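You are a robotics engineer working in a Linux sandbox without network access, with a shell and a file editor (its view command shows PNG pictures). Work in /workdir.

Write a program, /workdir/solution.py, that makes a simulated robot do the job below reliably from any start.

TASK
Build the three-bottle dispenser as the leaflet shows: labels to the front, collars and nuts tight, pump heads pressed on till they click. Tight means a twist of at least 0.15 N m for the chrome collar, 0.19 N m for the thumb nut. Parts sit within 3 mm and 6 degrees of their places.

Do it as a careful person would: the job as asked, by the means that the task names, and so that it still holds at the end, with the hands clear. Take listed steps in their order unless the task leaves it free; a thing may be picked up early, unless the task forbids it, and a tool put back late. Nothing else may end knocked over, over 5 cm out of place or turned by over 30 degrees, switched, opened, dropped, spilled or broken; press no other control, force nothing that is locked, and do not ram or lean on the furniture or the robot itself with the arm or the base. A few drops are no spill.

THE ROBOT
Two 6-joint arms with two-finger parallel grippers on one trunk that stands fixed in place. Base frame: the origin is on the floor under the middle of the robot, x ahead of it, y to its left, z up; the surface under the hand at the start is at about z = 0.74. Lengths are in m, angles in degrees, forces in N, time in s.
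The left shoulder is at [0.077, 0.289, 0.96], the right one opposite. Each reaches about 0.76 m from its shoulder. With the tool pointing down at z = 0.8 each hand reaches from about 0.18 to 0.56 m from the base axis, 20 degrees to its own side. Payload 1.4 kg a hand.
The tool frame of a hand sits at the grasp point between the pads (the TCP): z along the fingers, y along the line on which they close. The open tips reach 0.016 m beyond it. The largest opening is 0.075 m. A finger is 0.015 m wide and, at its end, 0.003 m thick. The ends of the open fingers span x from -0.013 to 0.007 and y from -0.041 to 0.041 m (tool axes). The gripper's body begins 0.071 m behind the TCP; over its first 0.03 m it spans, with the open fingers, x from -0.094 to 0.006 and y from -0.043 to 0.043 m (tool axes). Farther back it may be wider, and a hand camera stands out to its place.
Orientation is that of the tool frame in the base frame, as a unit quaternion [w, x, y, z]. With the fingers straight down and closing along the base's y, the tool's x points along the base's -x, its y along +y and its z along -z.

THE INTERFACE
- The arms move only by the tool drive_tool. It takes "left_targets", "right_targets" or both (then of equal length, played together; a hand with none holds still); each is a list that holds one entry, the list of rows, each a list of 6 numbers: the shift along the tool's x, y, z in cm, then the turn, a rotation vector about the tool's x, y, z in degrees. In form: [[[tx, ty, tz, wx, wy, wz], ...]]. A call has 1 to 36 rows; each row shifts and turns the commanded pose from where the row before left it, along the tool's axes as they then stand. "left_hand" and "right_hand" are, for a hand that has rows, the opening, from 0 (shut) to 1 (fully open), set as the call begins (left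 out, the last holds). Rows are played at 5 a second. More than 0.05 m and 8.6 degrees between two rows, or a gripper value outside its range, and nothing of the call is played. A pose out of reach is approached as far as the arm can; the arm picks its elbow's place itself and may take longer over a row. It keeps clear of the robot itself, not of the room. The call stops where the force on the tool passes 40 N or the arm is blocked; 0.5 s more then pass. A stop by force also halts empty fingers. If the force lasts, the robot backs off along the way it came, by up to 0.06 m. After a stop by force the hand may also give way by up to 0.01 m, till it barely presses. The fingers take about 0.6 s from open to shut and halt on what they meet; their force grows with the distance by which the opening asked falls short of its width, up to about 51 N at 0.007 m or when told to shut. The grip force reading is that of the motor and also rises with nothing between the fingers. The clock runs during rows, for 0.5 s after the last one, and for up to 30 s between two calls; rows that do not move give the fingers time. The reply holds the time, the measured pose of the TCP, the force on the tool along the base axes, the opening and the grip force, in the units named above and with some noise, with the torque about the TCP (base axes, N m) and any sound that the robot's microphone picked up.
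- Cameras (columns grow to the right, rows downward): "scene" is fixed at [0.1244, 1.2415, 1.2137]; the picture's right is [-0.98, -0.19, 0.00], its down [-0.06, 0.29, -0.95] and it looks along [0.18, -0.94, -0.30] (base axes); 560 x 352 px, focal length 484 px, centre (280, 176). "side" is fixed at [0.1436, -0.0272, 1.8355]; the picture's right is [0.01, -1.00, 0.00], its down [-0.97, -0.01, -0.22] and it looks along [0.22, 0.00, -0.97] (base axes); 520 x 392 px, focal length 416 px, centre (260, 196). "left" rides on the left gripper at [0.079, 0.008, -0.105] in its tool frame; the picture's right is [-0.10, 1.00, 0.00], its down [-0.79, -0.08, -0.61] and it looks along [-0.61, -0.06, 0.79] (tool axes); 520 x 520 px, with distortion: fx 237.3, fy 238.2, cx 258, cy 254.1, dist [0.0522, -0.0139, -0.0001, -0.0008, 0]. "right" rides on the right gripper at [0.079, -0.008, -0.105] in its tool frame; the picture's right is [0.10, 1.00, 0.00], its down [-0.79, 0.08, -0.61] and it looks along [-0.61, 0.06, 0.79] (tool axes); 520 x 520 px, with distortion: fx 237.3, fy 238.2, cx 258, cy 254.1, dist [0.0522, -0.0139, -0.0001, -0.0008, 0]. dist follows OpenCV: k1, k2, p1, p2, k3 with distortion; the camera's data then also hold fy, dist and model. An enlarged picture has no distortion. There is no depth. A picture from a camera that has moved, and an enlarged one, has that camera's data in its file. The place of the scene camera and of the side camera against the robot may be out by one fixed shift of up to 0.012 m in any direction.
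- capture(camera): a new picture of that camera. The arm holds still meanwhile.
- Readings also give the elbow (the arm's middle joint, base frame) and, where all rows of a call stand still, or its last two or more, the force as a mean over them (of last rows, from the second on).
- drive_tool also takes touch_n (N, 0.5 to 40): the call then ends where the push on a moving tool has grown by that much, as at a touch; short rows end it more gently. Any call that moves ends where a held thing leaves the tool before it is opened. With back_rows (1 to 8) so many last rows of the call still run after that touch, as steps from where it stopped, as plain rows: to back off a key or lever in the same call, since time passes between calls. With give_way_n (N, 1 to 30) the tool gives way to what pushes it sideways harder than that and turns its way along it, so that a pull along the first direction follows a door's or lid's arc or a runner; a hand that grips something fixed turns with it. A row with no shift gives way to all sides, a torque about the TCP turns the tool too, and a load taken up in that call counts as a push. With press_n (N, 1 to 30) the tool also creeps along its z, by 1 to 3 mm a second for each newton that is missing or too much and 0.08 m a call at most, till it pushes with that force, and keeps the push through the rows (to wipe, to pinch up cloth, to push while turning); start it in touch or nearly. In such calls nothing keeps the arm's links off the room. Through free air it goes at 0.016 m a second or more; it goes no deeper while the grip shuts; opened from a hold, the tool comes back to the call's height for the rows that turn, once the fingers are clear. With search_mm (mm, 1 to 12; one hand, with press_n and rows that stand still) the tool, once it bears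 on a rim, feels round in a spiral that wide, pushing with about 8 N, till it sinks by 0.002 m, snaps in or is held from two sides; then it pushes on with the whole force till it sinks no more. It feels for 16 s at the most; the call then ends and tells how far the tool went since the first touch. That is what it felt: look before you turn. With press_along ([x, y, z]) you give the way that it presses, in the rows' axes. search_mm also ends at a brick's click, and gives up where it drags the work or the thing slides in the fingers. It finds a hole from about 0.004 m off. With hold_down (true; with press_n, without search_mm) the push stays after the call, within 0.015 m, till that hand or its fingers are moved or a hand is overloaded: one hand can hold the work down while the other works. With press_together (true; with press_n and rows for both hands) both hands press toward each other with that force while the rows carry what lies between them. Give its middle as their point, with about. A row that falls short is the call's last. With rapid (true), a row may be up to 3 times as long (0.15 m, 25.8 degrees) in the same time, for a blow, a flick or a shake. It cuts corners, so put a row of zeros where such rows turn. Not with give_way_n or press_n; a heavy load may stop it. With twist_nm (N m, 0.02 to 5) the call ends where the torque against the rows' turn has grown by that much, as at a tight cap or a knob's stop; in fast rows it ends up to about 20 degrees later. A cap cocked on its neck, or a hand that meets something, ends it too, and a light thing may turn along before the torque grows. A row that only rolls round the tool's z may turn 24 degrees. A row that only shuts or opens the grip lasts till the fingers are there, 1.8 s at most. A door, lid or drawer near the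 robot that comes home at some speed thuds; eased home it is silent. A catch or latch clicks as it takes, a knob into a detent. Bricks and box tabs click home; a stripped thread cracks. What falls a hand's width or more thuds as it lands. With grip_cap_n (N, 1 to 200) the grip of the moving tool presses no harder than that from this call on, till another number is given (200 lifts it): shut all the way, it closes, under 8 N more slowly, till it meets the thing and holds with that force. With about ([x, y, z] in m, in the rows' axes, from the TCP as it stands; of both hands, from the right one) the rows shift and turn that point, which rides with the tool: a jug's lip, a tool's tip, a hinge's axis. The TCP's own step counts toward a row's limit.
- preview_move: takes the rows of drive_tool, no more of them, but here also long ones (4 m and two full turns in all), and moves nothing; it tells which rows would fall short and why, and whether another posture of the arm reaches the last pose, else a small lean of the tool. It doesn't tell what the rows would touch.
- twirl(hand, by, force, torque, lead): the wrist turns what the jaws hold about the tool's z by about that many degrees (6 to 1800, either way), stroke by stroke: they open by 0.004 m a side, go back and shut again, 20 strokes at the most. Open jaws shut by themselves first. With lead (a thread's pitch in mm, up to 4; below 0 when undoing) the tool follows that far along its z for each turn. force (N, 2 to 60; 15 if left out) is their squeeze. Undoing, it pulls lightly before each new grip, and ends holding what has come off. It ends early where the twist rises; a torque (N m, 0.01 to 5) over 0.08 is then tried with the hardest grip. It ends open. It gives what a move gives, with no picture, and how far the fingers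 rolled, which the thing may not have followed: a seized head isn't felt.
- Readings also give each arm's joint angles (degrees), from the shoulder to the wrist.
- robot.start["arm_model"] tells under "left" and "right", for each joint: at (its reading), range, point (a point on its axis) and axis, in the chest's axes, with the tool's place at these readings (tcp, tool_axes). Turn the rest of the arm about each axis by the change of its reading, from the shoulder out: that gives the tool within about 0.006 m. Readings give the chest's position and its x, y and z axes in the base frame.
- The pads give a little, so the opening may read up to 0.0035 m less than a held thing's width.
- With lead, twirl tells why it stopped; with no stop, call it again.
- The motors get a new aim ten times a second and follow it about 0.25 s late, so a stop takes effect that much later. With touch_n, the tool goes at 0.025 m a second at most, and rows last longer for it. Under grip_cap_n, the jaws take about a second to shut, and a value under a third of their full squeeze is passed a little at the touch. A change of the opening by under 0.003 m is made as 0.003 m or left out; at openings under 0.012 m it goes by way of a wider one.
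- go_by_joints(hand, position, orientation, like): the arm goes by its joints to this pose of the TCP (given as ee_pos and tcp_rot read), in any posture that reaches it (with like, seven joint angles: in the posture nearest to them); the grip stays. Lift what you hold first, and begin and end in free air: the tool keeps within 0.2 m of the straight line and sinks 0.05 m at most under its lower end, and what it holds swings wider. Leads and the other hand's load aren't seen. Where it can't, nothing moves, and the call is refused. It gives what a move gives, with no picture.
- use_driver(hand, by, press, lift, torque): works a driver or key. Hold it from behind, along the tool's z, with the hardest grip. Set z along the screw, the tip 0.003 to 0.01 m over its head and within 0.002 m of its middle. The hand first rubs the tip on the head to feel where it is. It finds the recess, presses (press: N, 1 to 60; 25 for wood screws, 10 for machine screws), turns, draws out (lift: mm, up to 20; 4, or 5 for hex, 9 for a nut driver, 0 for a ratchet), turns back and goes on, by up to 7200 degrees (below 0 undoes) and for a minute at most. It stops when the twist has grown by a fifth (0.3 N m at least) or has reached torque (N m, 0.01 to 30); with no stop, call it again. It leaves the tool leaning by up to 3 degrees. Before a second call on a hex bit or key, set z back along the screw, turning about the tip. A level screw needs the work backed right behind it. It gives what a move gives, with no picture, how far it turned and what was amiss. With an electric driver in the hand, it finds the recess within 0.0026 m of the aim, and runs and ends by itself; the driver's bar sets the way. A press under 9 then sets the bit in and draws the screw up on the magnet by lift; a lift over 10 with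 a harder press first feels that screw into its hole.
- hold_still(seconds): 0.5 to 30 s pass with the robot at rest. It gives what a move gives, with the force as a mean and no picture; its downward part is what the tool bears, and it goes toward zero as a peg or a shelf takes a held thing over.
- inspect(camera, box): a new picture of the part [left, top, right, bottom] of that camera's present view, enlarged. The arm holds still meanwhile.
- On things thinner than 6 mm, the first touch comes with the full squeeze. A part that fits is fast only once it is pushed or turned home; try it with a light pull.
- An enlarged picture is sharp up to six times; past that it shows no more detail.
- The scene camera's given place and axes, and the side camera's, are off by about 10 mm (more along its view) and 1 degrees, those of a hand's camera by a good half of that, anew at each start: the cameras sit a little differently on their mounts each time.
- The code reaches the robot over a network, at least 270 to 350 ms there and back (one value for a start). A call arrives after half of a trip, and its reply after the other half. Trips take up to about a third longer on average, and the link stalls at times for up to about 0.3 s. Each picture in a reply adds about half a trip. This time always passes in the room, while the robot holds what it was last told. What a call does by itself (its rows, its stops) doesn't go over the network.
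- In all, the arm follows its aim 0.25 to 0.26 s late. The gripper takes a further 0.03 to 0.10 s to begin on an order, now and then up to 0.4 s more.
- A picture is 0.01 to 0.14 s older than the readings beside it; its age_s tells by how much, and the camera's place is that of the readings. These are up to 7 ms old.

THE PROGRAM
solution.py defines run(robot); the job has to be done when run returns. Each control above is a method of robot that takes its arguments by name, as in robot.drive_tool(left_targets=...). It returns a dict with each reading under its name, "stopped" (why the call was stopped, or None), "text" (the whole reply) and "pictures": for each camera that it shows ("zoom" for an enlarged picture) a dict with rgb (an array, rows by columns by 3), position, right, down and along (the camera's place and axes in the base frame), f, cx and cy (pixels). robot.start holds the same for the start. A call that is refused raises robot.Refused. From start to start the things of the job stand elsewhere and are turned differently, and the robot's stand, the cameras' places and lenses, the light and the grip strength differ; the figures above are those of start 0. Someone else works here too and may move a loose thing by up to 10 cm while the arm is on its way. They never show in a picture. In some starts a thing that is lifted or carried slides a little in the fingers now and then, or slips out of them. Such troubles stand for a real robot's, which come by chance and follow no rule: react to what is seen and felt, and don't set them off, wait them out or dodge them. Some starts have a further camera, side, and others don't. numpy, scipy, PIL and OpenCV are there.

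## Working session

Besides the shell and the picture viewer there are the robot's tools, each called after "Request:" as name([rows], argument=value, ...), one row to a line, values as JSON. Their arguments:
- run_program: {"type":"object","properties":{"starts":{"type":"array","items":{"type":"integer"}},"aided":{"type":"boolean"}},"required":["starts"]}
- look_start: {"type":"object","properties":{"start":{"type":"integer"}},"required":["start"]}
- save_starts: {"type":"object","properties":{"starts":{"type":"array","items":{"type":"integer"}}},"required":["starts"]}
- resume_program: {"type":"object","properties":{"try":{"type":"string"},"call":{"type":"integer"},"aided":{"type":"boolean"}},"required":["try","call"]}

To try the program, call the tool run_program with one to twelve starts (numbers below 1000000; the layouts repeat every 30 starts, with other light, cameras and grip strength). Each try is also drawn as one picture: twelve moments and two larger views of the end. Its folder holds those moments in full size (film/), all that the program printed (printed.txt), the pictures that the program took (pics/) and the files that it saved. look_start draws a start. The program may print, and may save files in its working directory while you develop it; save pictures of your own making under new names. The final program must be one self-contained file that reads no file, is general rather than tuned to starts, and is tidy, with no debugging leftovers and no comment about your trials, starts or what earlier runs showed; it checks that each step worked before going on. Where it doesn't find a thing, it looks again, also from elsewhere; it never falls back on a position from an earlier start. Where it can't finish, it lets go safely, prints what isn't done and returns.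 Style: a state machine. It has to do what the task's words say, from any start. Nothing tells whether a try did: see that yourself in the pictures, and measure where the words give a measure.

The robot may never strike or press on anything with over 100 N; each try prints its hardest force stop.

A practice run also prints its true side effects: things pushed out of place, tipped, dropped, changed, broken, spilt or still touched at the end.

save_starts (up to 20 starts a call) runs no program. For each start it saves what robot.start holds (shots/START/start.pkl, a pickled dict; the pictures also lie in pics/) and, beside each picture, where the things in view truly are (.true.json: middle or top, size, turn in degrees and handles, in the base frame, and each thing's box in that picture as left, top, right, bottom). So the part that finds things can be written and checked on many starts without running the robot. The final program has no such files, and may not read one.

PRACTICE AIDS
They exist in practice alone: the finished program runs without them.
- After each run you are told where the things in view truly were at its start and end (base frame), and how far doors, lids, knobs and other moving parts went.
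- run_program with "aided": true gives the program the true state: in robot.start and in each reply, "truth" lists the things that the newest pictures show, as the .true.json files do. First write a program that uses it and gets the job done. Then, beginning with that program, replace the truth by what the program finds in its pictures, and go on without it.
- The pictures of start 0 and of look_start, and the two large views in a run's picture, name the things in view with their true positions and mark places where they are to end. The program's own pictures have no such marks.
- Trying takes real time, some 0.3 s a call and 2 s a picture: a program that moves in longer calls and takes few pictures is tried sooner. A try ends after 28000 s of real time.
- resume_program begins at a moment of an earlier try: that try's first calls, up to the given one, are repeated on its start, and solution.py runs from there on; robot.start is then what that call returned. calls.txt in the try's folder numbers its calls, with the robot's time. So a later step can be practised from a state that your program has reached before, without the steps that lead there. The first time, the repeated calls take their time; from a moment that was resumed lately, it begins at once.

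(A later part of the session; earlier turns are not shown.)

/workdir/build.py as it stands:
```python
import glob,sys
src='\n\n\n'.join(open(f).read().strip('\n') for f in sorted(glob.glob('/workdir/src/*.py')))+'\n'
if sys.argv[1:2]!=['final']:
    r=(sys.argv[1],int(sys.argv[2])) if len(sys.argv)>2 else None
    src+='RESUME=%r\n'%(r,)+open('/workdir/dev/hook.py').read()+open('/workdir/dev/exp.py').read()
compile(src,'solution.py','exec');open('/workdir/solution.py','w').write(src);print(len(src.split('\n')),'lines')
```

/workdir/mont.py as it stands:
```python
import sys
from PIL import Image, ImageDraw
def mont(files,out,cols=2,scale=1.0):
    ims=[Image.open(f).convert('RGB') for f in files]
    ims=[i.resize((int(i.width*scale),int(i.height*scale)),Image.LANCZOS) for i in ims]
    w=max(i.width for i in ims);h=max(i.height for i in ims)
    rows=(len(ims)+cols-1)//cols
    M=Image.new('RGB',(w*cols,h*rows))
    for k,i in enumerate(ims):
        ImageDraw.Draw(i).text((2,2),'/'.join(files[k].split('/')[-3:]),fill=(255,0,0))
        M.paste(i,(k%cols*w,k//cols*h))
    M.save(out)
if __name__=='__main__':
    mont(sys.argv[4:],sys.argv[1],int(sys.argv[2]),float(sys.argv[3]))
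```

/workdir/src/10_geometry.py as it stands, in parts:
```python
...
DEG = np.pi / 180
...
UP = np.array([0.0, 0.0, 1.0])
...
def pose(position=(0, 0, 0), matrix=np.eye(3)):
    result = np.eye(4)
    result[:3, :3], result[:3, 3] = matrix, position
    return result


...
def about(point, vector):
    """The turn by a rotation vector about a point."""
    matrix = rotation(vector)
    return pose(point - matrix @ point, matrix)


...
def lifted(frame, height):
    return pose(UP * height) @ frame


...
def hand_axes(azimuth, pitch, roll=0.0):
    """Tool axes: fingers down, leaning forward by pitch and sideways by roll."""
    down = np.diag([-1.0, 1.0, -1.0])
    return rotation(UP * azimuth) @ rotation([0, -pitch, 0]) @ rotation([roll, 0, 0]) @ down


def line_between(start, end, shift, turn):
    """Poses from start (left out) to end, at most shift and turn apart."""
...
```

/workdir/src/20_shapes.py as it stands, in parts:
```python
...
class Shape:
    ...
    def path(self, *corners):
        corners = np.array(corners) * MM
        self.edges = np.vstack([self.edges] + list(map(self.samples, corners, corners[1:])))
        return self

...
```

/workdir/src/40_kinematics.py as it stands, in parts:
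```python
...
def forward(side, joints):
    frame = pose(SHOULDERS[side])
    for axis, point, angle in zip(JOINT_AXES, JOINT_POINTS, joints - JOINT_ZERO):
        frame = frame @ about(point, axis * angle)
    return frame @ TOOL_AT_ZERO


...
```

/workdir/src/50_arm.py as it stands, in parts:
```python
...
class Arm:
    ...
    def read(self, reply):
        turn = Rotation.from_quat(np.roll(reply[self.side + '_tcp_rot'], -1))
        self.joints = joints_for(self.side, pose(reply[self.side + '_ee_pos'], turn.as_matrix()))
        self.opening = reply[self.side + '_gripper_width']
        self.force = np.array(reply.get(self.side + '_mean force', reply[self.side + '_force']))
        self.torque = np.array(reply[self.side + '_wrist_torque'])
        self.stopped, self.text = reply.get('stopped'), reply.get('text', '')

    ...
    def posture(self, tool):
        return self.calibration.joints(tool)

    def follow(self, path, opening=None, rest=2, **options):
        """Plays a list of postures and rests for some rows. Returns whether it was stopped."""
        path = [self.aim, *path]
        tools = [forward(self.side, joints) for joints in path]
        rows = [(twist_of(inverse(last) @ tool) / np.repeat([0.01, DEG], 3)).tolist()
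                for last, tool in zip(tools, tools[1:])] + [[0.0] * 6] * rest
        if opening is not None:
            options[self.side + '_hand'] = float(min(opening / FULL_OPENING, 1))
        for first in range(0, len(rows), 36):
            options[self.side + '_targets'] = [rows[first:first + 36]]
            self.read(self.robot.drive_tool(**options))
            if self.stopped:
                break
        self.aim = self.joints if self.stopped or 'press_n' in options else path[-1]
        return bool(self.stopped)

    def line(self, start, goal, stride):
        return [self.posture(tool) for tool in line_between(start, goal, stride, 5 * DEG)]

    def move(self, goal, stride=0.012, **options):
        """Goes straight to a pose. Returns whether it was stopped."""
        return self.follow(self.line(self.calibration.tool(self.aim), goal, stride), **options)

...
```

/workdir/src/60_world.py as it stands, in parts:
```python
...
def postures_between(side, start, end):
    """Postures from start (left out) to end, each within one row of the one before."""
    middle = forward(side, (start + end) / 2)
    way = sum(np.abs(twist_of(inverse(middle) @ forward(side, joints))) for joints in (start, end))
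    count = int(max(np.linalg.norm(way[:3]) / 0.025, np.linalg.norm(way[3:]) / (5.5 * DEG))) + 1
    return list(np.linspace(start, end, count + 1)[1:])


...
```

```bash
cd /workdir && sed -n '/== grip @411/,$p' runs/015_start0/dev.log | cut -c1-175 | sed 's/, \[0.74, 0.85\]//; s/\[\[0.37, 0.05, 0.795\], -90.0, 0\]//' | awk '/== fasten/{f=1} /== release/{f=0} {if(!f||/STROKE|CONF|twist|sweep|height/)print}' | head -100;  python3 mont.py /tmp/m.png 4 .8 runs/015_start0/v/0{388,399,400,405,408,409,411}.jpg $(ls runs/015_start0/v/*.jpg | tail -1)
```

```text
== grip @411 981s real921 nut 116
 #412 985s l n11 [ 7.2  1.2 26.3]  F [0.3 0.1 0.8] T [0.02, -0.03, 0.01] w40.0 f0   
  v413 nut q0.94 n76 sh1.00 d [-0.2  0.1  0.1  0.   0.   0. ] at [-101.1 -193.6    0.1] tilt0.0 yaw-12.0 vs truth [0.9 0.4 0.1] yaw 0 (tilt 0)
 #414 988s l n5 [0. 0. 0.] grip=200 open=0 F [ 0.7 -1.2  4.7] T [-0.02, 0.03, -0.02] w23.7 f50   
 #415 990s l n6 [ -5.5  -0.5 -23.8]  F [ 0.1 -0.2 -1.8] T [-0.03, -0.01, 0.03] w23.7 f51   
  v416 nut q0.93 n51 sh0.68 d [ 0.1 -0.2  0.4  0.   0.1  0. ] at [-101.3 -194.3   19.6] tilt0.2 yaw-12.0 vs truth [ 0.7 -1.3  1.6] yaw 0 (tilt 0)
== carry @416 990s real929 nut 116
 #417 997s l n28 [ 235.3  180.1 -149.5]  F [-0.4 -0.1  0.4] T [0.03, 0.02, 0.03] w23.7 f51   
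== align @417 997s real939 nut 116
  v418 stand q0.88 n118 sh0.40 d [-0.4  1.1 -0.7  0.1 -0.  -0.2] at [-0.4  1.1 -0.7] tilt0.1 yaw-0.2 
  v419 nut q0.91 n50 sh0.68 d [-0.  -0.  -0.  -0.1 -0.   0. ] at [  0.9 116.1 116.1] tilt0.2 yaw-14.6 vs truth [-0.1  1.1  0.1] yaw 0 (tilt 0)
  miss [ 0.8  0.3 21.1 -0.2  0.1  0.4]
 #420 1000s l n8 [ 0.9 -0.8  1.7]  F [-0.3 -0.4  0.4] T [0.05, -0.01, -0.02] w23.7 f51   
  v421 stand q0.86 n108 sh0.37 d [ 0.3  0.6 -0.1  0.1 -0.1 -0.1] at [ 0.3  0.6 -0.1] tilt0.1 yaw-0.1 
  v422 nut q0.89 n49 sh0.68 d [-0.  -0.  -0.  -0.   0.1  0. ] at [ -0.7 116.8 113.5] tilt0.5 yaw-15.2 vs truth [-0.7  0.8  0.5] yaw 0 (tilt 0)
  miss [-0.9  0.6 18.5  0.2  0.4 -0.2]
 #423 1004s l n8 [-1.1  0.3 -0.3]  F [-0.2 -0.1  0.1] T [0.02, 0.03, 0.03] w23.7 f50   
  v424 stand q0.85 n111 sh0.39 d [ 0.2  0.3 -0.1  0.  -0.1 -0.1] at [ 0.2  0.3 -0.1] tilt0.1 yaw-0.1 
  v425 nut q0.91 n51 sh0.69 d [-0.   0.2  0.2  0.1  0.1  0. ] at [ -0.1 115.5 114.1] tilt0.2 yaw-14.9 vs truth [-0.1  0.5  0.1] yaw 0 (tilt 0)
  miss [ 0.  -0.5 19.1  0.1 -0.2  0.1]
== insert @425 1004s real951 nut 116
 #426 1008s l n12 [0. 0. 0.] press=4 F [-0.3  0.2  2.8] T [0.0, 0.04, -0.02] w22.9 f51   
  v427 nut q0.91 n49 sh0.67 d [-0.2  0.7 -0.4 -0.1  0.1  0.1] at [ -0.8 116.7 103.3] tilt0.1 yaw-14.9 vs truth [-0.8  0.7  0.3] yaw 0 (tilt 0)
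   height [ -0.8 116.7 103.3] None
  sweep [  20.6  -75.4 -131.4]
 #428 1011s l n13 [ 0.1  3.2 -0.6] grip=25 twist=0.15 open=0 F [ 1.  -0.9  2.2] T [0.04, -0.24, -0.04] w23.3 f26 in row 7: the torque grew by the amount asked  
  STROKE 0 [[0.37, 0.166, 0.85], [0.843, 0.857], -101.0, 0] 
 #432 1020s l n16 [-0.2  0.9 -1.2] twist=0.26 F [0.  0.2 0. ] T [-0.01, 0.02, 0.02] w23.7 f22   
  CONFIRM False -17.65461904785543 [[0.37, 0.166, 0.85], [0.843, 0.857], -117.0, 0] 
 #435 1026s l n10 [0.  1.8 0.6] grip=25 twist=0.15 open=0 F [-1.4  0.4  0.5] T [0.1, -0.05, 0.05] w23.3 f24   
  STROKE 1 [[0.37, 0.166, 0.85], [0.843, 0.857], -152.0, 0] 
 #438 1038s l n25 [0.2 8.3 0.6] grip=25 twist=0.15 open=0 F [-0.9  0.3  1.1] T [-0.01, 0.11, 0.04] w24.8 f23   
  STROKE 2 [[0.37, 0.166, 0.85], [0.843, 0.857], 59.0, 0] 
 #441 1051s l n25 [0.2 8.3 0.7] grip=25 twist=0.15 open=0 F [-1.   1.   1.5] T [0.12, 0.07, 0.04] w24.8 f23   
  STROKE 3 [[0.37, 0.166, 0.849], [0.842, 0.856], -93.0, 0] 
 #444 1064s l n25 [0.2 8.3 0.7] grip=25 twist=0.15 open=0 F [-2.   0.6  2.1] T [0.08, -0.05, 0.04] w23.3 f23   
  STROKE 4 [[0.37, 0.166, 0.849], [0.842, 0.856], 117.0, 0] 
 #447 1076s l n25 [0.2 8.3 0.8] grip=25 twist=0.15 open=0 F [-0.7  0.5  0.1] T [0.0, 0.11, 0.07] w24.8 f23   
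  STROKE 5 [[0.37, 0.166, 0.848], [0.841, 0.855], -32.0, 0] 
 #450 1089s l n25 [0.2 8.3 0.8] grip=25 twist=0.15 open=0 F [-0.5  1.4  0. ] T [0.06, 0.08, 0.04] w24.4 f22   
  STROKE 6 [[0.37, 0.166, 0.848], [0.841, 0.855], 175.0, 0] 
 #453 1102s l n25 [0.2 8.3 0.7] grip=25 twist=0.15 open=0 F [-2.7  1.5  2.8] T [0.01, -0.16, 0.02] w23.3 f22   
  STROKE 7 [[0.37, 0.166, 0.847], [0.84, 0.854], 28.0, 0] 
 #456 1114s l n25 [0.2 8.3 0.8] grip=25 twist=0.15 open=0 F [-2.7  2.   2. ] T [-0.01, -0.09, 0.06] w24.8 f24   
  STROKE 8 [[0.37, 0.166, 0.847], [0.84, 0.854], -121.0, 0] 
 #459 1127s l n25 [0.2 8.3 0.7] grip=25 twist=0.15 open=0 F [-0.7  0.6  2. ] T [0.07, 0.07, 0.02] w24.8 f23   
  STROKE 9 [[0.37, 0.166, 0.846], [0.839, 0.853], 87.0, 0] 
 #462 1140s l n25 [0.2 8.3 0.8] grip=25 twist=0.15 open=0 F [-1.1  1.4  2.4] T [0.14, 0.15, 0.03] w23.3 f24   
  STROKE 10 [[0.37, 0.166, 0.846], [0.839, 0.853], -61.0, 0] 
 #465 1152s l n25 [0.2 8.3 0.8] grip=25 twist=0.15 open=0 F [-1.3  0.6  2.1] T [0.0, -0.07, 0.04] w24.8 f24   
  STROKE 11 [[0.37, 0.166, 0.845], [0.838, 0.852], 151.0, 0] 
 #468 1165s l n25 [0.1 8.3 0.6] grip=25 twist=0.15 open=0 F [-0.9  1.4  0.9] T [0.11, 0.08, 0.05] w24.8 f24   
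  STROKE 12 [[0.37, 0.166, 0.845], [0.838, 0.852], -2.0, 0] 
 #471 1178s l n25 [0.2 8.3 0.6] grip=25 twist=0.15 open=0 F [-0.9  0.8  1.7] T [0.13, 0.12, 0.05] w23.7 f24   
  STROKE 13 [[0.37, 0.166, 0.844], [0.837, 0.851], -151.0, 0] 
 #474 1190s l n25 [0.2 8.3 0.8] grip=25 twist=0.15 open=0 F [-0.7  1.7  0.8] T [-0.01, -0.07, 0.07] w24.4 f22   
  STROKE 14 [[0.37, 0.166, 0.844], [0.837, 0.851], 66.0, 0] 
 #477 1203s l n25 [0.2 8.3 0.8] grip=25 twist=0.15 open=0 F [-0.4  2.6  0. ] T [0.11, 0.09, 0.04] w25.2 f24   
  STROKE 15 [[0.37, 0.166, 0.843], [0.836, 0.85], -85.0, 0] 
 #480 1216s l n25 [0.2 8.3 0.7] grip=25 twist=0.15 open=0 F [ 0.2 -0.7  0.6] T [0.04, -0.01, -0.03] w0.0 f0 in row 24: the held thing left the tool  
  STROKE 16 [[0.37, 0.166, 0.843], [0.836, 0.85], -131.0, 0] 
 #484 1224s l n15 [ 0.   0.9 -0.3] twist=0.26 F [ 0.8  0.1 -0.4] T [0.05, -0.13, -0.05] w24.8 f24 in row 5: the torque grew by the amount asked  
  CONFIRM True -1.1375700747583932 [[0.37, 0.166, 0.843], [0.836, 0.85], -131.0, 0] 
== release @486 1226s real1408 nut 116
   height [ -0.2 116.4  96.2] None
 #487 1227s l n2 [0. 0. 0.] grip=200 open=0.477 F [ 0.2 -0.2 -0.2] T [0.03, -0.02, -0.01] w34.8 f0   
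 #488 1229s l n6 [ -9.4  -1.5 -38.8]  F [-0.3  0.  -1.1] T [-0.01, -0.01, 0.0] w34.8 f0   
== verify @488 1229s real1410 nut 116
  v489 stand q0.82 n94 sh0.34 d [-0.1 -0.2  0.2 -0.  -0.  -0.1] at [-0.1 -0.2  0.2] tilt0.0 yaw-0.1 
  v490 nut q0.95 n78 sh1.00 d [-0.1  0.3  0.5  0.  -0.1  0. ] at [ -0.3 116.7  96.7] tilt0.1 yaw0.0 vs truth [-0.3  0.7  0.7] yaw 0 (tilt 0)
== choose @490 1229s real1412 nut 116
== approach @490 1229s real1413 nut -116 right pitch/roll [0. 0.] az30 seat cost2.5
 #491 1238s l n27 [ 180.1  211.4 -129.9] open=1 F [1.4 0.6 0.8] T [0.0, 0.02, 0.01] w74.7 f0   
 #492 1243s r n18 [134.9  93.1 209.7] open=0.531 F [-0.1 -0.5  0.7] T [0.01, 0.03, -0.02] w40.0 f0   
  v493 nut q0.11 n9 sh1.00 d [-0.3  0.7  0.3  0.   0.   0. ] at [-147.3 -376.3    0.3] tilt0.0 yaw-44.0 vs truth [-0.3  0.7  0.3] yaw 0 (tilt 0)
Traceback (most recent call last):
  File "solution.py", line 1336, in run
    b.advance()
    ~~~~~~~~~^^
  File "solution.py", line 1020, in advance
    self.state = getattr(self, self.state)()
                 ~~~~~~~~~~~~~~~~~~~~~~~~~^^
  File "solution.py", line 1126, in approach
    raise Trouble('the %s is not where it was' % thing.kind.name)
<run_path>.Trouble: the nut is not where it was
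```

View /tmp/m.png

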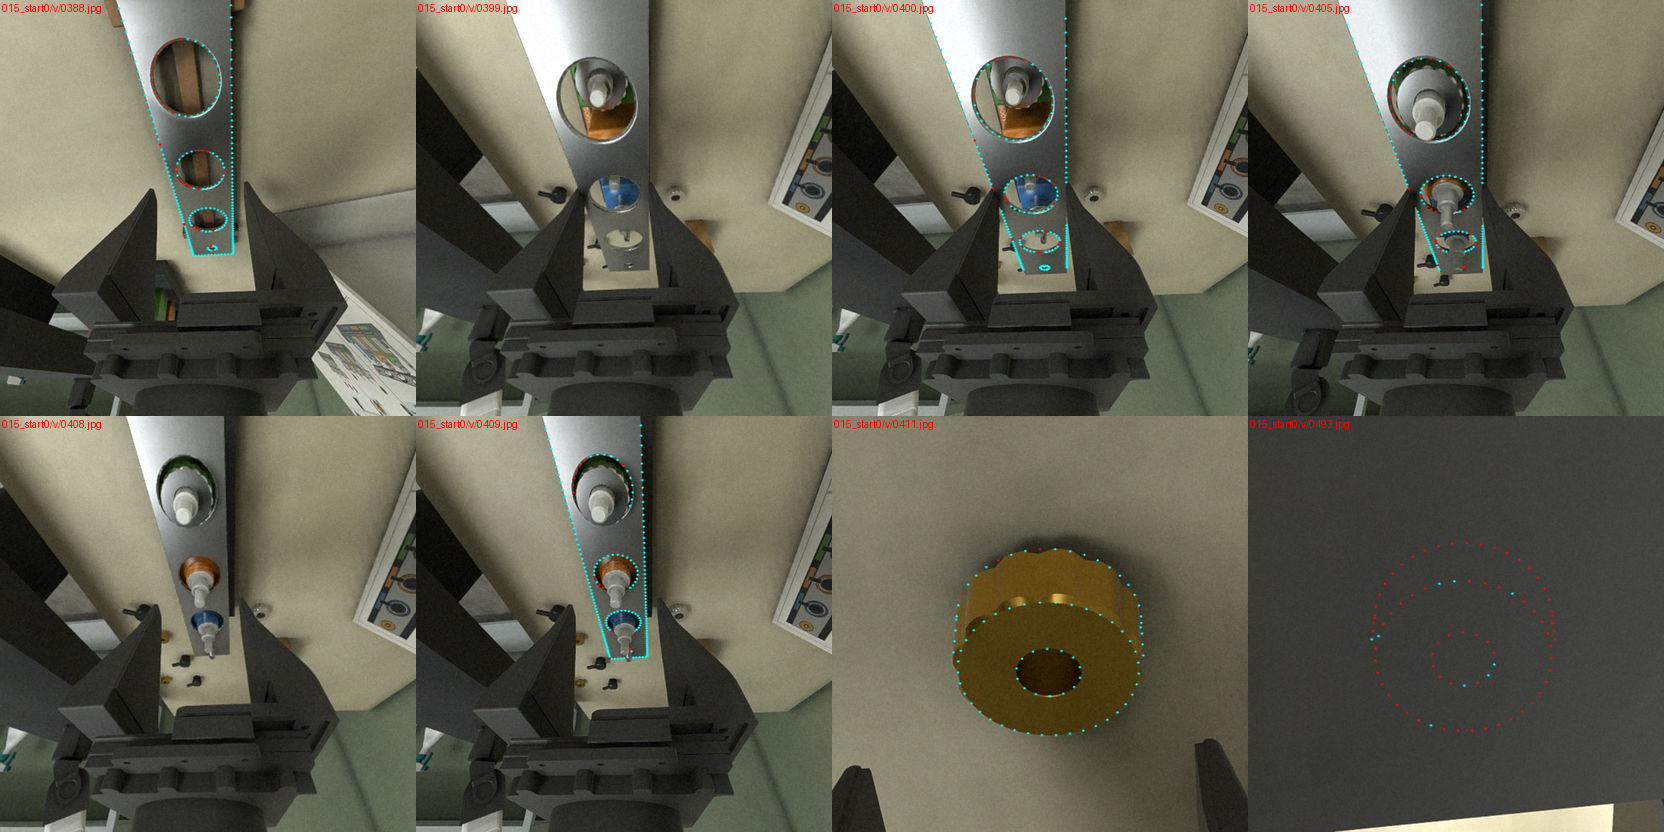

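```bash
cd /workdir
cat > dev/exp.py <<'E'
def experiment(b):
    import time;t0=time.time()
    for a in b.arms[1:]:
        G=pose((.42,-.2,.98),hand_axes(.4,.4));out=[]
        a.follow(postures_between(a.side,a.aim,a.posture(G)));q=a.aim
        for s in (1,-1):
            a.follow([q-s*4*DEG,q-s*2*DEG,q],rest=3);out.append(np.r_[a.joints/DEG])
        F=[]
        for s in (1,-1):
            a.follow(a.line(lifted(G,s*.02),G,.008),rest=3) if not a.move(lifted(G,s*.02)) else 0;F.append(a.force[2])
        T=[]
        for s in (1,-1):
            a.move(about(G[:3,3],UP*s*.3)@G);a.move(G,rest=3);T.append(a.torque[2])
        print('lag',np.round((out[1]-out[0])/2,2).tolist(),'Fz',F,'Tz',T,'wall %.0f %.0f'%(t0%10000,time.time()%10000))
    return True
E
python3 build.py
```

```text
1354 lines
```

Request:
run_program(starts=[2,3,4,5,6,7], aided=true)

```text
start 2: the program ran to its end; ended at 4 s after 2 calls; force stops 0; side effects: none; picture: runs/016_start2/film.png
truly, at the start (base frame, m): square shampoo bottle middle [0.543, 0.327, 0.789], turned -37.0 degrees; white pump middle [0.65, -0.202, 0.795], turned -90.0 degrees; square body wash bottle middle [0.533, 0.407, 0.789], turned 22.0 degrees; white pump middle [0.65, -0.25, 0.795], turned -90.0 degrees; square hand soap bottle middle [0.556, 0.236, 0.789], turned -55.0 degrees; white pump middle [0.65, -0.298, 0.795], turned -90.0 degrees; locking plate middle [0.63, 0.35, 0.754], turned -90.0 degrees; chrome collar middle [0.534, -0.186, 0.747], turned -35.0 degrees; pump head middle [0.376, -0.049, 0.75], turned -92.0 degrees; chrome collar middle [0.454, -0.281, 0.747], turned -60.0 degrees; pump head middle [0.43, -0.157, 0.75], turned -127.0 degrees; chrome collar middle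 [0.575, -0.281, 0.747], turned -106.0 degrees; pump head middle [0.477, -0.345, 0.75], turned -71.0 degrees; thumb nut middle [0.38, -0.245, 0.747], turned -122.0 degrees; thumb nut middle [0.384, -0.302, 0.747], turned 48.0 degrees
truly, at the end (base frame, m): square shampoo bottle middle [0.543, 0.327, 0.789], turned -37.0 degrees; white pump middle [0.65, -0.202, 0.795], turned -90.0 degrees; square body wash bottle middle [0.533, 0.407, 0.789], turned 22.0 degrees; white pump middle [0.65, -0.25, 0.795], turned -90.0 degrees; square hand soap bottle middle [0.556, 0.236, 0.789], turned -55.0 degrees; white pump middle [0.65, -0.298, 0.795], turned -90.0 degrees; locking plate middle [0.63, 0.35, 0.754], turned -90.0 degrees; chrome collar middle [0.534, -0.186, 0.747], turned -35.0 degrees; pump head middle [0.376, -0.049, 0.75], turned -92.0 degrees; chrome collar middle [0.454, -0.281, 0.747], turned -60.0 degrees; pump head middle [0.43, -0.157, 0.75], turned -127.0 degrees; chrome collar middle [0.575, -0.281, 0.747], turned -106.0 degrees; pump head middle [0.477, -0.345, 0.75], turned -71.0 degrees; thumb nut middle [0.38, -0.245, 0.747], turned -122.0 degrees; thumb nut middle [0.384, -0.302, 0.747], turned 48.0 degrees; dispenser stand middle [0.52, 0.05, 0.795], turned -90.0 degrees
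   a.follow([q-s*4*DEG,q-s*2*DEG,q],rest=3);out.append(np.r_[a.joints/DEG])
    ~~~~~~~~^^^^^^^^^^^^^^^^^^^^^^^^^^^^^^^^
  File "solution.py", line 705, in follow
    self.read(self.robot.drive_tool(**options))
              ~~~~~~~~~~~~~~~~~~~~~^^^^^^^^^^^
  File "solution.py", line 1252, in call
    r=getattr(s.r,name)(**kw);Dev.n+=1;s.note(r)
           ~~~~~~~~~~~~^^
Refused: row 1 steps farther than a row can; nothing moved

calls 1 time 3.8 real 3

start 3: the program ran to its end; ended at 4 s after 2 calls; force stops 0; side effects: none; picture: runs/016_start3/film.png
truly, at the start (base frame, m): square shampoo bottle middle [0.306, 0.316, 0.789], turned -56.0 degrees; white pump middle [0.55, -0.252, 0.795], turned -90.0 degrees; square body wash bottle middle [0.326, 0.492, 0.789], turned 81.0 degrees; white pump middle [0.55, -0.3, 0.795], turned -90.0 degrees; square hand soap bottle middle [0.336, 0.111, 0.789], turned -121.0 degrees; white pump middle [0.55, -0.348, 0.795], turned -90.0 degrees; locking plate middle [0.53, 0.3, 0.754], turned -90.0 degrees; chrome collar middle [0.497, -0.172, 0.747], turned -88.0 degrees; pump head middle [0.288, -0.22, 0.75], turned -110.0 degrees; chrome collar middle [0.429, -0.194, 0.747], turned -99.0 degrees; pump head middle [0.389, -0.284, 0.75], turned -90.0 degrees; chrome collar middle [0.378, -0.375, 0.747], turned -105.0 degrees; pump head middle [0.317, -0.302, 0.75], turned -48.0 degrees; thumb nut middle [0.298, -0.141, 0.747], turned -35.0 degrees; thumb nut middle [0.301, -0.383, 0.747], turned -41.0 degrees; dispenser stand middle [0.42, 0.0, 0.795], turned -90.0 degrees
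truly, at the end (base frame, m): square shampoo bottle middle [0.306, 0.316, 0.789], turned -56.0 degrees; white pump middle [0.55, -0.252, 0.795], turned -90.0 degrees; square body wash bottle middle [0.326, 0.492, 0.789], turned 81.0 degrees; white pump middle [0.55, -0.3, 0.795], turned -90.0 degrees; square hand soap bottle middle [0.336, 0.111, 0.789], turned -121.0 degrees; white pump middle [0.55, -0.348, 0.795], turned -90.0 degrees; locking plate middle [0.53, 0.3, 0.754], turned -90.0 degrees; chrome collar middle [0.497, -0.172, 0.747], turned -88.0 degrees; pump head middle [0.288, -0.22, 0.75], turned -110.0 degrees; chrome collar middle [0.429, -0.194, 0.747], turned -99.0 degrees; pump head middle [0.389, -0.284, 0.75], turned -90.0 degrees; chrome collar middle [0.378, -0.375, 0.747], turned -105.0 degrees; pump head middle [0.317, -0.302, 0.75], turned -48.0 degrees; thumb nut middle [0.298, -0.141, 0.747], turned -35.0 degrees; thumb nut middle [0.301, -0.383, 0.747], turned -41.0 degrees; dispenser stand middle [0.42, 0.0, 0.795], turned -90.0 degrees
   a.follow([q-s*4*DEG,q-s*2*DEG,q],rest=3);out.append(np.r_[a.joints/DEG])
    ~~~~~~~~^^^^^^^^^^^^^^^^^^^^^^^^^^^^^^^^
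  File "solution.py", line 705, in follow
    self.read(self.robot.drive_tool(**options))
              ~~~~~~~~~~~~~~~~~~~~~^^^^^^^^^^^
  File "solution.py", line 1252, in call
    r=getattr(s.r,name)(**kw);Dev.n+=1;s.note(r)
           ~~~~~~~~~~~~^^
Refused: row 1 steps farther than a row can; nothing moved

calls 1 time 3.7 real 2

start 4: the program ran to its end; ended at 4 s after 2 calls; force stops 0; side effects: none; picture: runs/016_start4/film.png
truly, at the start (base frame, m): square shampoo bottle middle [0.353, 0.445, 0.789], turned -76.0 degrees; white pump middle [0.55, -0.152, 0.795], turned -90.0 degrees; square body wash bottle middle [0.34, 0.528, 0.789], turned -41.0 degrees; white pump middle [0.55, -0.2, 0.795], turned -90.0 degrees; square hand soap bottle middle [0.337, 0.219, 0.789], turned -11.0 degrees; white pump middle [0.55, -0.248, 0.795], turned -90.0 degrees; locking plate middle [0.53, 0.4, 0.754], turned -90.0 degrees; chrome collar middle [0.512, -0.071, 0.747], turned 15.0 degrees; pump head middle [0.336, -0.054, 0.75], turned -133.0 degrees; chrome collar middle [0.446, -0.082, 0.747], turned -94.0 degrees; pump head middle [0.381, -0.143, 0.75], turned -95.0 degrees; chrome collar middle [0.448, -0.196, 0.747], turned -15.0 degrees; pump head middle [0.36, -0.25, 0.75], turned -96.0 degrees; thumb nut middle [0.258, -0.116, 0.747], turned -73.0 degrees; thumb nut middle [0.284, -0.244, 0.747], turned -81.0 degrees; dispenser stand middle [0.42, 0.1, 0.795], turned -90.0 degrees
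truly, at the end (base frame, m): square shampoo bottle middle [0.353, 0.445, 0.789], turned -76.0 degrees; white pump middle [0.55, -0.152, 0.795], turned -90.0 degrees; square body wash bottle middle [0.34, 0.528, 0.789], turned -41.0 degrees; white pump middle [0.55, -0.2, 0.795], turned -90.0 degrees; square hand soap bottle middle [0.337, 0.219, 0.789], turned -11.0 degrees; white pump middle [0.55, -0.248, 0.795], turned -90.0 degrees; locking plate middle [0.53, 0.4, 0.754], turned -90.0 degrees; chrome collar middle [0.512, -0.071, 0.747], turned 15.0 degrees; pump head middle [0.336, -0.054, 0.75], turned -133.0 degrees; chrome collar middle [0.446, -0.082, 0.747], turned -94.0 degrees; pump head middle [0.381, -0.143, 0.75], turned -95.0 degrees; chrome collar middle [0.448, -0.196, 0.747], turned -15.0 degrees; pump head middle [0.36, -0.25, 0.75], turned -96.0 degrees; thumb nut middle [0.258, -0.116, 0.747], turned -73.0 degrees; thumb nut middle [0.284, -0.244, 0.747], turned -81.0 degrees; dispenser stand middle [0.42, 0.1, 0.795], turned -90.0 degrees
   a.follow([q-s*4*DEG,q-s*2*DEG,q],rest=3);out.append(np.r_[a.joints/DEG])
    ~~~~~~~~^^^^^^^^^^^^^^^^^^^^^^^^^^^^^^^^
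  File "solution.py", line 705, in follow
    self.read(self.robot.drive_tool(**options))
              ~~~~~~~~~~~~~~~~~~~~~^^^^^^^^^^^
  File "solution.py", line 1252, in call
    r=getattr(s.r,name)(**kw);Dev.n+=1;s.note(r)
           ~~~~~~~~~~~~^^
Refused: row 1 steps farther than a row can; nothing moved

calls 1 time 3.4 real 3

start 5: the program ran to its end; ended at 3 s after 2 calls; force stops 0; side effects: none; picture: runs/016_start5/film.png
truly, at the start (base frame, m): square shampoo bottle middle [0.266, 0.308, 0.789], turned -63.0 degrees; white pump middle [0.55, -0.202, 0.795], turned -90.0 degrees; square body wash bottle middle [0.375, 0.461, 0.789], turned -126.0 degrees; white pump middle [0.55, -0.25, 0.795], turned -90.0 degrees; square hand soap bottle middle [0.357, 0.249, 0.789], turned -155.0 degrees; white pump middle [0.55, -0.298, 0.795], turned -90.0 degrees; locking plate middle [0.53, 0.35, 0.754], turned -90.0 degrees; chrome collar middle [0.529, -0.091, 0.747], turned -58.0 degrees; pump head middle [0.381, -0.164, 0.75], turned 9.0 degrees; chrome collar middle [0.448, -0.168, 0.747], turned -3.0 degrees; pump head middle [0.398, -0.255, 0.75], turned 85.0 degrees; chrome collar middle [0.488, -0.269, 0.747], turned -63.0 degrees; pump head middle [0.385, -0.355, 0.75], turned -93.0 degrees; thumb nut middle [0.3, -0.121, 0.747], turned 15.0 degrees; thumb nut middle [0.333, -0.172, 0.747], turned -95.0 degrees; dispenser stand middle [0.42, 0.05, 0.795], turned -90.0 degrees
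truly, at the end (base frame, m): square shampoo bottle middle [0.266, 0.308, 0.789], turned -63.0 degrees; white pump middle [0.55, -0.202, 0.795], turned -90.0 degrees; square body wash bottle middle [0.375, 0.461, 0.789], turned -126.0 degrees; white pump middle [0.55, -0.25, 0.795], turned -90.0 degrees; square hand soap bottle middle [0.357, 0.249, 0.789], turned -155.0 degrees; white pump middle [0.55, -0.298, 0.795], turned -90.0 degrees; locking plate middle [0.53, 0.35, 0.754], turned -90.0 degrees; chrome collar middle [0.529, -0.091, 0.747], turned -58.0 degrees; pump head middle [0.381, -0.164, 0.75], turned 9.0 degrees; chrome collar middle [0.448, -0.168, 0.747], turned -3.0 degrees; pump head middle [0.398, -0.255, 0.75], turned 85.0 degrees; chrome collar middle [0.488, -0.269, 0.747], turned -63.0 degrees; pump head middle [0.385, -0.355, 0.75], turned -93.0 degrees; thumb nut middle [0.3, -0.121, 0.747], turned 15.0 degrees; thumb nut middle [0.333, -0.172, 0.747], turned -95.0 degrees; dispenser stand middle [0.42, 0.05, 0.795], turned -90.0 degrees
   a.follow([q-s*4*DEG,q-s*2*DEG,q],rest=3);out.append(np.r_[a.joints/DEG])
    ~~~~~~~~^^^^^^^^^^^^^^^^^^^^^^^^^^^^^^^^
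  File "solution.py", line 705, in follow
    self.read(self.robot.drive_tool(**options))
              ~~~~~~~~~~~~~~~~~~~~~^^^^^^^^^^^
  File "solution.py", line 1252, in call
    r=getattr(s.r,name)(**kw);Dev.n+=1;s.note(r)
           ~~~~~~~~~~~~^^
Refused: row 1 steps farther than a row can; nothing moved

calls 1 time 2.4 real 2

start 6: the program ran to its end; ended at 3 s after 2 calls; force stops 0; side effects: none; picture: runs/016_start6/film.png
truly, at the start (base frame, m): square shampoo bottle middle [0.393, 0.313, 0.789], turned 104.0 degrees; white pump middle [0.5, -0.252, 0.795], turned -90.0 degrees; square body wash bottle middle [0.238, 0.406, 0.789], turned -81.0 degrees; white pump middle [0.5, -0.3, 0.795], turned -90.0 degrees; square hand soap bottle middle [0.214, 0.234, 0.789], turned -102.0 degrees; white pump middle [0.5, -0.348, 0.795], turned -90.0 degrees; locking plate middle [0.48, 0.3, 0.754], turned -90.0 degrees; chrome collar middle [0.28, -0.243, 0.747], turned -79.0 degrees; pump head middle [0.46, -0.175, 0.75], turned -145.0 degrees; chrome collar middle [0.316, -0.326, 0.747], turned 23.0 degrees; pump head middle [0.292, -0.16, 0.75], turned -43.0 degrees; chrome collar middle [0.414, -0.393, 0.747], turned -115.0 degrees; pump head middle [0.234, -0.352, 0.75], turned -45.0 degrees; thumb nut middle [0.222, -0.266, 0.747], turned -22.0 degrees; thumb nut middle [0.206, -0.209, 0.747], turned -100.0 degrees; dispenser stand middle [0.37, 0.0, 0.795], turned -90.0 degrees
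truly, at the end (base frame, m): square shampoo bottle middle [0.393, 0.313, 0.789], turned 104.0 degrees; white pump middle [0.5, -0.252, 0.795], turned -90.0 degrees; square body wash bottle middle [0.238, 0.406, 0.789], turned -81.0 degrees; white pump middle [0.5, -0.3, 0.795], turned -90.0 degrees; square hand soap bottle middle [0.214, 0.234, 0.789], turned -102.0 degrees; white pump middle [0.5, -0.348, 0.795], turned -90.0 degrees; locking plate middle [0.48, 0.3, 0.754], turned -90.0 degrees; chrome collar middle [0.28, -0.243, 0.747], turned -79.0 degrees; pump head middle [0.46, -0.175, 0.75], turned -145.0 degrees; chrome collar middle [0.316, -0.326, 0.747], turned 23.0 degrees; pump head middle [0.292, -0.16, 0.75], turned -43.0 degrees; chrome collar middle [0.414, -0.393, 0.747], turned -115.0 degrees; pump head middle [0.234, -0.352, 0.75], turned -45.0 degrees; thumb nut middle [0.222, -0.266, 0.747], turned -22.0 degrees; thumb nut middle [0.206, -0.209, 0.747], turned -100.0 degrees; dispenser stand middle [0.37, 0.0, 0.795], turned -90.0 degrees
   a.follow([q-s*4*DEG,q-s*2*DEG,q],rest=3);out.append(np.r_[a.joints/DEG])
    ~~~~~~~~^^^^^^^^^^^^^^^^^^^^^^^^^^^^^^^^
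  File "solution.py", line 705, in follow
    self.read(self.robot.drive_tool(**options))
              ~~~~~~~~~~~~~~~~~~~~~^^^^^^^^^^^
  File "solution.py", line 1252, in call
    r=getattr(s.r,name)(**kw);Dev.n+=1;s.note(r)
           ~~~~~~~~~~~~^^
Refused: row 1 steps farther than a row can; nothing moved

calls 1 time 2.3 real 2

start 7: the program ran to its end; ended at 4 s after 2 calls; force stops 0; side effects: none; picture: runs/016_start7/film.png
truly, at the start (base frame, m): square shampoo bottle middle [0.324, 0.174, 0.789], turned -56.0 degrees; white pump middle [0.6, -0.252, 0.795], turned -90.0 degrees; square body wash bottle middle [0.32, 0.376, 0.789], turned 123.0 degrees; white pump middle [0.6, -0.3, 0.795], turned -90.0 degrees; square hand soap bottle middle [0.451, 0.255, 0.789], turned -101.0 degrees; white pump middle [0.6, -0.348, 0.795], turned -90.0 degrees; locking plate middle [0.581, 0.296, 0.754], turned -90.0 degrees; chrome collar middle [0.533, -0.222, 0.747], turned -90.0 degrees; pump head middle [0.333, -0.124, 0.75], turned -135.0 degrees; chrome collar middle [0.43, -0.211, 0.747], turned -100.0 degrees; pump head middle [0.36, -0.245, 0.75], turned -101.0 degrees; chrome collar middle [0.442, -0.382, 0.747], turned 28.0 degrees; pump head middle [0.426, -0.304, 0.75], turned -107.0 degrees; thumb nut middle [0.349, -0.191, 0.747], turned -116.0 degrees; thumb nut middle [0.307, -0.353, 0.747], turned -106.0 degrees; dispenser stand middle [0.47, 0.0, 0.795], turned -90.0 degrees
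truly, at the end (base frame, m): square shampoo bottle middle [0.324, 0.174, 0.789], turned -56.0 degrees; white pump middle [0.6, -0.252, 0.795], turned -90.0 degrees; square body wash bottle middle [0.32, 0.376, 0.789], turned 123.0 degrees; white pump middle [0.6, -0.3, 0.795], turned -90.0 degrees; square hand soap bottle middle [0.451, 0.255, 0.789], turned -101.0 degrees; white pump middle [0.6, -0.348, 0.795], turned -90.0 degrees; locking plate middle [0.581, 0.296, 0.754], turned -90.0 degrees; chrome collar middle [0.533, -0.222, 0.747], turned -90.0 degrees; pump head middle [0.333, -0.124, 0.75], turned -135.0 degrees; chrome collar middle [0.43, -0.211, 0.747], turned -100.0 degrees; pump head middle [0.36, -0.245, 0.75], turned -101.0 degrees; chrome collar middle [0.442, -0.382, 0.747], turned 28.0 degrees; pump head middle [0.426, -0.304, 0.75], turned -107.0 degrees; thumb nut middle [0.349, -0.191, 0.747], turned -116.0 degrees; thumb nut middle [0.307, -0.353, 0.747], turned -106.0 degrees; dispenser stand middle [0.47, 0.0, 0.795], turned -90.0 degrees
   a.follow([q-s*4*DEG,q-s*2*DEG,q],rest=3);out.append(np.r_[a.joints/DEG])
    ~~~~~~~~^^^^^^^^^^^^^^^^^^^^^^^^^^^^^^^^
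  File "solution.py", line 705, in follow
    self.read(self.robot.drive_tool(**options))
              ~~~~~~~~~~~~~~~~~~~~~^^^^^^^^^^^
  File "solution.py", line 1252, in call
    r=getattr(s.r,name)(**kw);Dev.n+=1;s.note(r)
           ~~~~~~~~~~~~^^
Refused: row 1 steps farther than a row can; nothing moved

calls 1 time 4.0 real 2
```

```bash
cd /workdir && for s in 2 3 4 5 6 7; do stat -c '%y %n' runs/016_start$s/s/start.pkl runs/016_start$s/dev.log runs/016_start$s/film.png | cut -c12-22,36-; done; python3 - <<'E'
p='src/50_arm.py';s=open(p).read()
s=s.replace('''        path = [self.aim, *path]
        tools = [forward(self.side, joints) for joints in path]
''','''        path, pace = [self.aim, *path], 2.9 if options.get('rapid') else 1
        tools = [forward(self.side, self.aim)]
        for joints in path[1:]:
            tools += line_between(tools[-1], forward(self.side, joints), pace * 0.048, pace * 8.5 * DEG)
''')
open(p,'w').write(s)
E
python3 build.py
```

```text
22:15:43.20 runs/016_start2/s/start.pkl
22:15:45.78 runs/016_start2/dev.log
00:00:00.00 runs/016_start2/film.png
22:15:54.88 runs/016_start3/s/start.pkl
22:15:57.08 runs/016_start3/dev.log
00:00:00.00 runs/016_start3/film.png
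22:15:43.18 runs/016_start4/s/start.pkl
22:15:45.74 runs/016_start4/dev.log
00:00:00.00 runs/016_start4/film.png
22:15:44.42 runs/016_start5/s/start.pkl
22:15:46.33 runs/016_start5/dev.log
00:00:00.00 runs/016_start5/film.png
22:15:44.40 runs/016_start6/s/start.pkl
22:15:46.39 runs/016_start6/dev.log
00:00:00.00 runs/016_start6/film.png
22:15:55.12 runs/016_start7/s/start.pkl
22:15:57.50 runs/016_start7/dev.log
00:00:00.00 runs/016_start7/film.png
1356 lines
```

Request:
run_program(starts=[2,3,4,5], aided=true)

```text
start 2: the program ran to its end; ended at 24 s after 11 calls; force stops 0; side effects: none; picture: runs/017_start2/film.png
truly, at the start (base frame, m): square shampoo bottle middle [0.543, 0.327, 0.789], turned -37.0 degrees; white pump middle [0.65, -0.202, 0.795], turned -90.0 degrees; square body wash bottle middle [0.533, 0.407, 0.789], turned 22.0 degrees; white pump middle [0.65, -0.25, 0.795], turned -90.0 degrees; square hand soap bottle middle [0.556, 0.236, 0.789], turned -55.0 degrees; white pump middle [0.65, -0.298, 0.795], turned -90.0 degrees; locking plate middle [0.63, 0.35, 0.754], turned -90.0 degrees; chrome collar middle [0.534, -0.186, 0.747], turned -35.0 degrees; pump head middle [0.376, -0.049, 0.75], turned -92.0 degrees; chrome collar middle [0.454, -0.281, 0.747], turned -60.0 degrees; pump head middle [0.43, -0.157, 0.75], turned -127.0 degrees; chrome collar middle [0.575, -0.281, 0.747], turned -106.0 degrees; pump head middle [0.477, -0.345, 0.75], turned -71.0 degrees; thumb nut middle [0.38, -0.245, 0.747], turned -122.0 degrees; thumb nut middle [0.384, -0.302, 0.747], turned 48.0 degrees
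truly, at the end (base frame, m): square shampoo bottle middle [0.543, 0.327, 0.789], turned -37.0 degrees; white pump middle [0.65, -0.202, 0.795], turned -90.0 degrees; square body wash bottle middle [0.533, 0.407, 0.789], turned 22.0 degrees; white pump middle [0.65, -0.25, 0.795], turned -90.0 degrees; square hand soap bottle middle [0.556, 0.236, 0.789], turned -55.0 degrees; white pump middle [0.65, -0.298, 0.795], turned -90.0 degrees; locking plate middle [0.63, 0.35, 0.754], turned -90.0 degrees; chrome collar middle [0.534, -0.186, 0.747], turned -35.0 degrees; pump head middle [0.376, -0.049, 0.75], turned -92.0 degrees; chrome collar middle [0.454, -0.281, 0.747], turned -60.0 degrees; pump head middle [0.43, -0.157, 0.75], turned -127.0 degrees; chrome collar middle [0.575, -0.281, 0.747], turned -106.0 degrees; pump head middle [0.477, -0.345, 0.75], turned -71.0 degrees; thumb nut middle [0.38, -0.245, 0.747], turned -122.0 degrees; thumb nut middle [0.384, -0.302, 0.747], turned 48.0 degrees; dispenser stand middle [0.52, 0.05, 0.795], turned -90.0 degrees
lag [-0.1, 0.35, 0.03, 0.51, 0.42, 0.42] Fz [np.float64(0.43), np.float64(-1.02)] Tz [np.float64(-0.02), np.float64(-0.03)] wall 8189 8204
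calls 11 time 24.3 real 15

start 3: the program ran to its end; ended at 25 s after 11 calls; force stops 0; side effects: none; picture: runs/017_start3/film.png
truly, at the start (base frame, m): square shampoo bottle middle [0.306, 0.316, 0.789], turned -56.0 degrees; white pump middle [0.55, -0.252, 0.795], turned -90.0 degrees; square body wash bottle middle [0.326, 0.492, 0.789], turned 81.0 degrees; white pump middle [0.55, -0.3, 0.795], turned -90.0 degrees; square hand soap bottle middle [0.336, 0.111, 0.789], turned -121.0 degrees; white pump middle [0.55, -0.348, 0.795], turned -90.0 degrees; locking plate middle [0.53, 0.3, 0.754], turned -90.0 degrees; chrome collar middle [0.497, -0.172, 0.747], turned -88.0 degrees; pump head middle [0.288, -0.22, 0.75], turned -110.0 degrees; chrome collar middle [0.429, -0.194, 0.747], turned -99.0 degrees; pump head middle [0.389, -0.284, 0.75], turned -90.0 degrees; chrome collar middle [0.378, -0.375, 0.747], turned -105.0 degrees; pump head middle [0.317, -0.302, 0.75], turned -48.0 degrees; thumb nut middle [0.298, -0.141, 0.747], turned -35.0 degrees; thumb nut middle [0.301, -0.383, 0.747], turned -41.0 degrees; dispenser stand middle [0.42, 0.0, 0.795], turned -90.0 degrees
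truly, at the end (base frame, m): square shampoo bottle middle [0.306, 0.316, 0.789], turned -56.0 degrees; white pump middle [0.55, -0.252, 0.795], turned -90.0 degrees; square body wash bottle middle [0.326, 0.492, 0.789], turned 81.0 degrees; white pump middle [0.55, -0.3, 0.795], turned -90.0 degrees; square hand soap bottle middle [0.336, 0.111, 0.789], turned -121.0 degrees; white pump middle [0.55, -0.348, 0.795], turned -90.0 degrees; locking plate middle [0.53, 0.3, 0.754], turned -90.0 degrees; chrome collar middle [0.497, -0.172, 0.747], turned -88.0 degrees; pump head middle [0.288, -0.22, 0.75], turned -110.0 degrees; chrome collar middle [0.429, -0.194, 0.747], turned -99.0 degrees; pump head middle [0.389, -0.284, 0.75], turned -90.0 degrees; chrome collar middle [0.378, -0.375, 0.747], turned -105.0 degrees; pump head middle [0.317, -0.302, 0.75], turned -48.0 degrees; thumb nut middle [0.298, -0.141, 0.747], turned -35.0 degrees; thumb nut middle [0.301, -0.383, 0.747], turned -41.0 degrees; dispenser stand middle [0.42, 0.0, 0.795], turned -90.0 degrees
lag [-0.04, 0.27, -0.16, 0.55, 0.32, 0.38] Fz [np.float64(0.6), np.float64(-0.7)] Tz [np.float64(0.0), np.float64(-0.02)] wall 8190 8205
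calls 11 time 24.5 real 15

start 4: the program ran to its end; ended at 24 s after 11 calls; force stops 0; side effects: none; picture: runs/017_start4/film.png
truly, at the start (base frame, m): square shampoo bottle middle [0.353, 0.445, 0.789], turned -76.0 degrees; white pump middle [0.55, -0.152, 0.795], turned -90.0 degrees; square body wash bottle middle [0.34, 0.528, 0.789], turned -41.0 degrees; white pump middle [0.55, -0.2, 0.795], turned -90.0 degrees; square hand soap bottle middle [0.337, 0.219, 0.789], turned -11.0 degrees; white pump middle [0.55, -0.248, 0.795], turned -90.0 degrees; locking plate middle [0.53, 0.4, 0.754], turned -90.0 degrees; chrome collar middle [0.512, -0.071, 0.747], turned 15.0 degrees; pump head middle [0.336, -0.054, 0.75], turned -133.0 degrees; chrome collar middle [0.446, -0.082, 0.747], turned -94.0 degrees; pump head middle [0.381, -0.143, 0.75], turned -95.0 degrees; chrome collar middle [0.448, -0.196, 0.747], turned -15.0 degrees; pump head middle [0.36, -0.25, 0.75], turned -96.0 degrees; thumb nut middle [0.258, -0.116, 0.747], turned -73.0 degrees; thumb nut middle [0.284, -0.244, 0.747], turned -81.0 degrees; dispenser stand middle [0.42, 0.1, 0.795], turned -90.0 degrees
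truly, at the end (base frame, m): square shampoo bottle middle [0.353, 0.445, 0.789], turned -76.0 degrees; white pump middle [0.55, -0.152, 0.795], turned -90.0 degrees; square body wash bottle middle [0.34, 0.528, 0.789], turned -41.0 degrees; white pump middle [0.55, -0.2, 0.795], turned -90.0 degrees; square hand soap bottle middle [0.337, 0.219, 0.789], turned -11.0 degrees; white pump middle [0.55, -0.248, 0.795], turned -90.0 degrees; locking plate middle [0.53, 0.4, 0.754], turned -90.0 degrees; chrome collar middle [0.512, -0.071, 0.747], turned 15.0 degrees; pump head middle [0.336, -0.054, 0.75], turned -133.0 degrees; chrome collar middle [0.446, -0.082, 0.747], turned -94.0 degrees; pump head middle [0.381, -0.143, 0.75], turned -95.0 degrees; chrome collar middle [0.448, -0.196, 0.747], turned -15.0 degrees; pump head middle [0.36, -0.25, 0.75], turned -96.0 degrees; thumb nut middle [0.258, -0.116, 0.747], turned -73.0 degrees; thumb nut middle [0.284, -0.244, 0.747], turned -81.0 degrees; dispenser stand middle [0.42, 0.1, 0.795], turned -90.0 degrees
lag [0.04, 0.25, 0.34, 0.1, 0.25, 0.54] Fz [np.float64(0.43), np.float64(-1.03)] Tz [np.float64(0.02), np.float64(0.0)] wall 8189 8204
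calls 11 time 23.6 real 15

start 5: the program ran to its end; ended at 24 s after 11 calls; force stops 0; side effects: none; picture: runs/017_start5/film.png
truly, at the start (base frame, m): square shampoo bottle middle [0.266, 0.308, 0.789], turned -63.0 degrees; white pump middle [0.55, -0.202, 0.795], turned -90.0 degrees; square body wash bottle middle [0.375, 0.461, 0.789], turned -126.0 degrees; white pump middle [0.55, -0.25, 0.795], turned -90.0 degrees; square hand soap bottle middle [0.357, 0.249, 0.789], turned -155.0 degrees; white pump middle [0.55, -0.298, 0.795], turned -90.0 degrees; locking plate middle [0.53, 0.35, 0.754], turned -90.0 degrees; chrome collar middle [0.529, -0.091, 0.747], turned -58.0 degrees; pump head middle [0.381, -0.164, 0.75], turned 9.0 degrees; chrome collar middle [0.448, -0.168, 0.747], turned -3.0 degrees; pump head middle [0.398, -0.255, 0.75], turned 85.0 degrees; chrome collar middle [0.488, -0.269, 0.747], turned -63.0 degrees; pump head middle [0.385, -0.355, 0.75], turned -93.0 degrees; thumb nut middle [0.3, -0.121, 0.747], turned 15.0 degrees; thumb nut middle [0.333, -0.172, 0.747], turned -95.0 degrees; dispenser stand middle [0.42, 0.05, 0.795], turned -90.0 degrees
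truly, at the end (base frame, m): square shampoo bottle middle [0.266, 0.308, 0.789], turned -63.0 degrees; white pump middle [0.55, -0.202, 0.795], turned -90.0 degrees; square body wash bottle middle [0.375, 0.461, 0.789], turned -126.0 degrees; white pump middle [0.55, -0.25, 0.795], turned -90.0 degrees; square hand soap bottle middle [0.357, 0.249, 0.789], turned -155.0 degrees; white pump middle [0.55, -0.298, 0.795], turned -90.0 degrees; locking plate middle [0.53, 0.35, 0.754], turned -90.0 degrees; chrome collar middle [0.529, -0.091, 0.747], turned -58.0 degrees; pump head middle [0.381, -0.164, 0.75], turned 9.0 degrees; chrome collar middle [0.448, -0.168, 0.747], turned -3.0 degrees; pump head middle [0.398, -0.255, 0.75], turned 85.0 degrees; chrome collar middle [0.488, -0.269, 0.747], turned -63.0 degrees; pump head middle [0.385, -0.355, 0.75], turned -93.0 degrees; thumb nut middle [0.3, -0.121, 0.747], turned 15.0 degrees; thumb nut middle [0.333, -0.172, 0.747], turned -95.0 degrees; dispenser stand middle [0.42, 0.05, 0.795], turned -90.0 degrees
lag [0.07, 0.08, 0.07, 0.74, 0.39, 0.41] Fz [np.float64(0.59), np.float64(-0.75)] Tz [np.float64(0.05), np.float64(0.0)] wall 8190 8205
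calls 11 time 23.3 real 15
```

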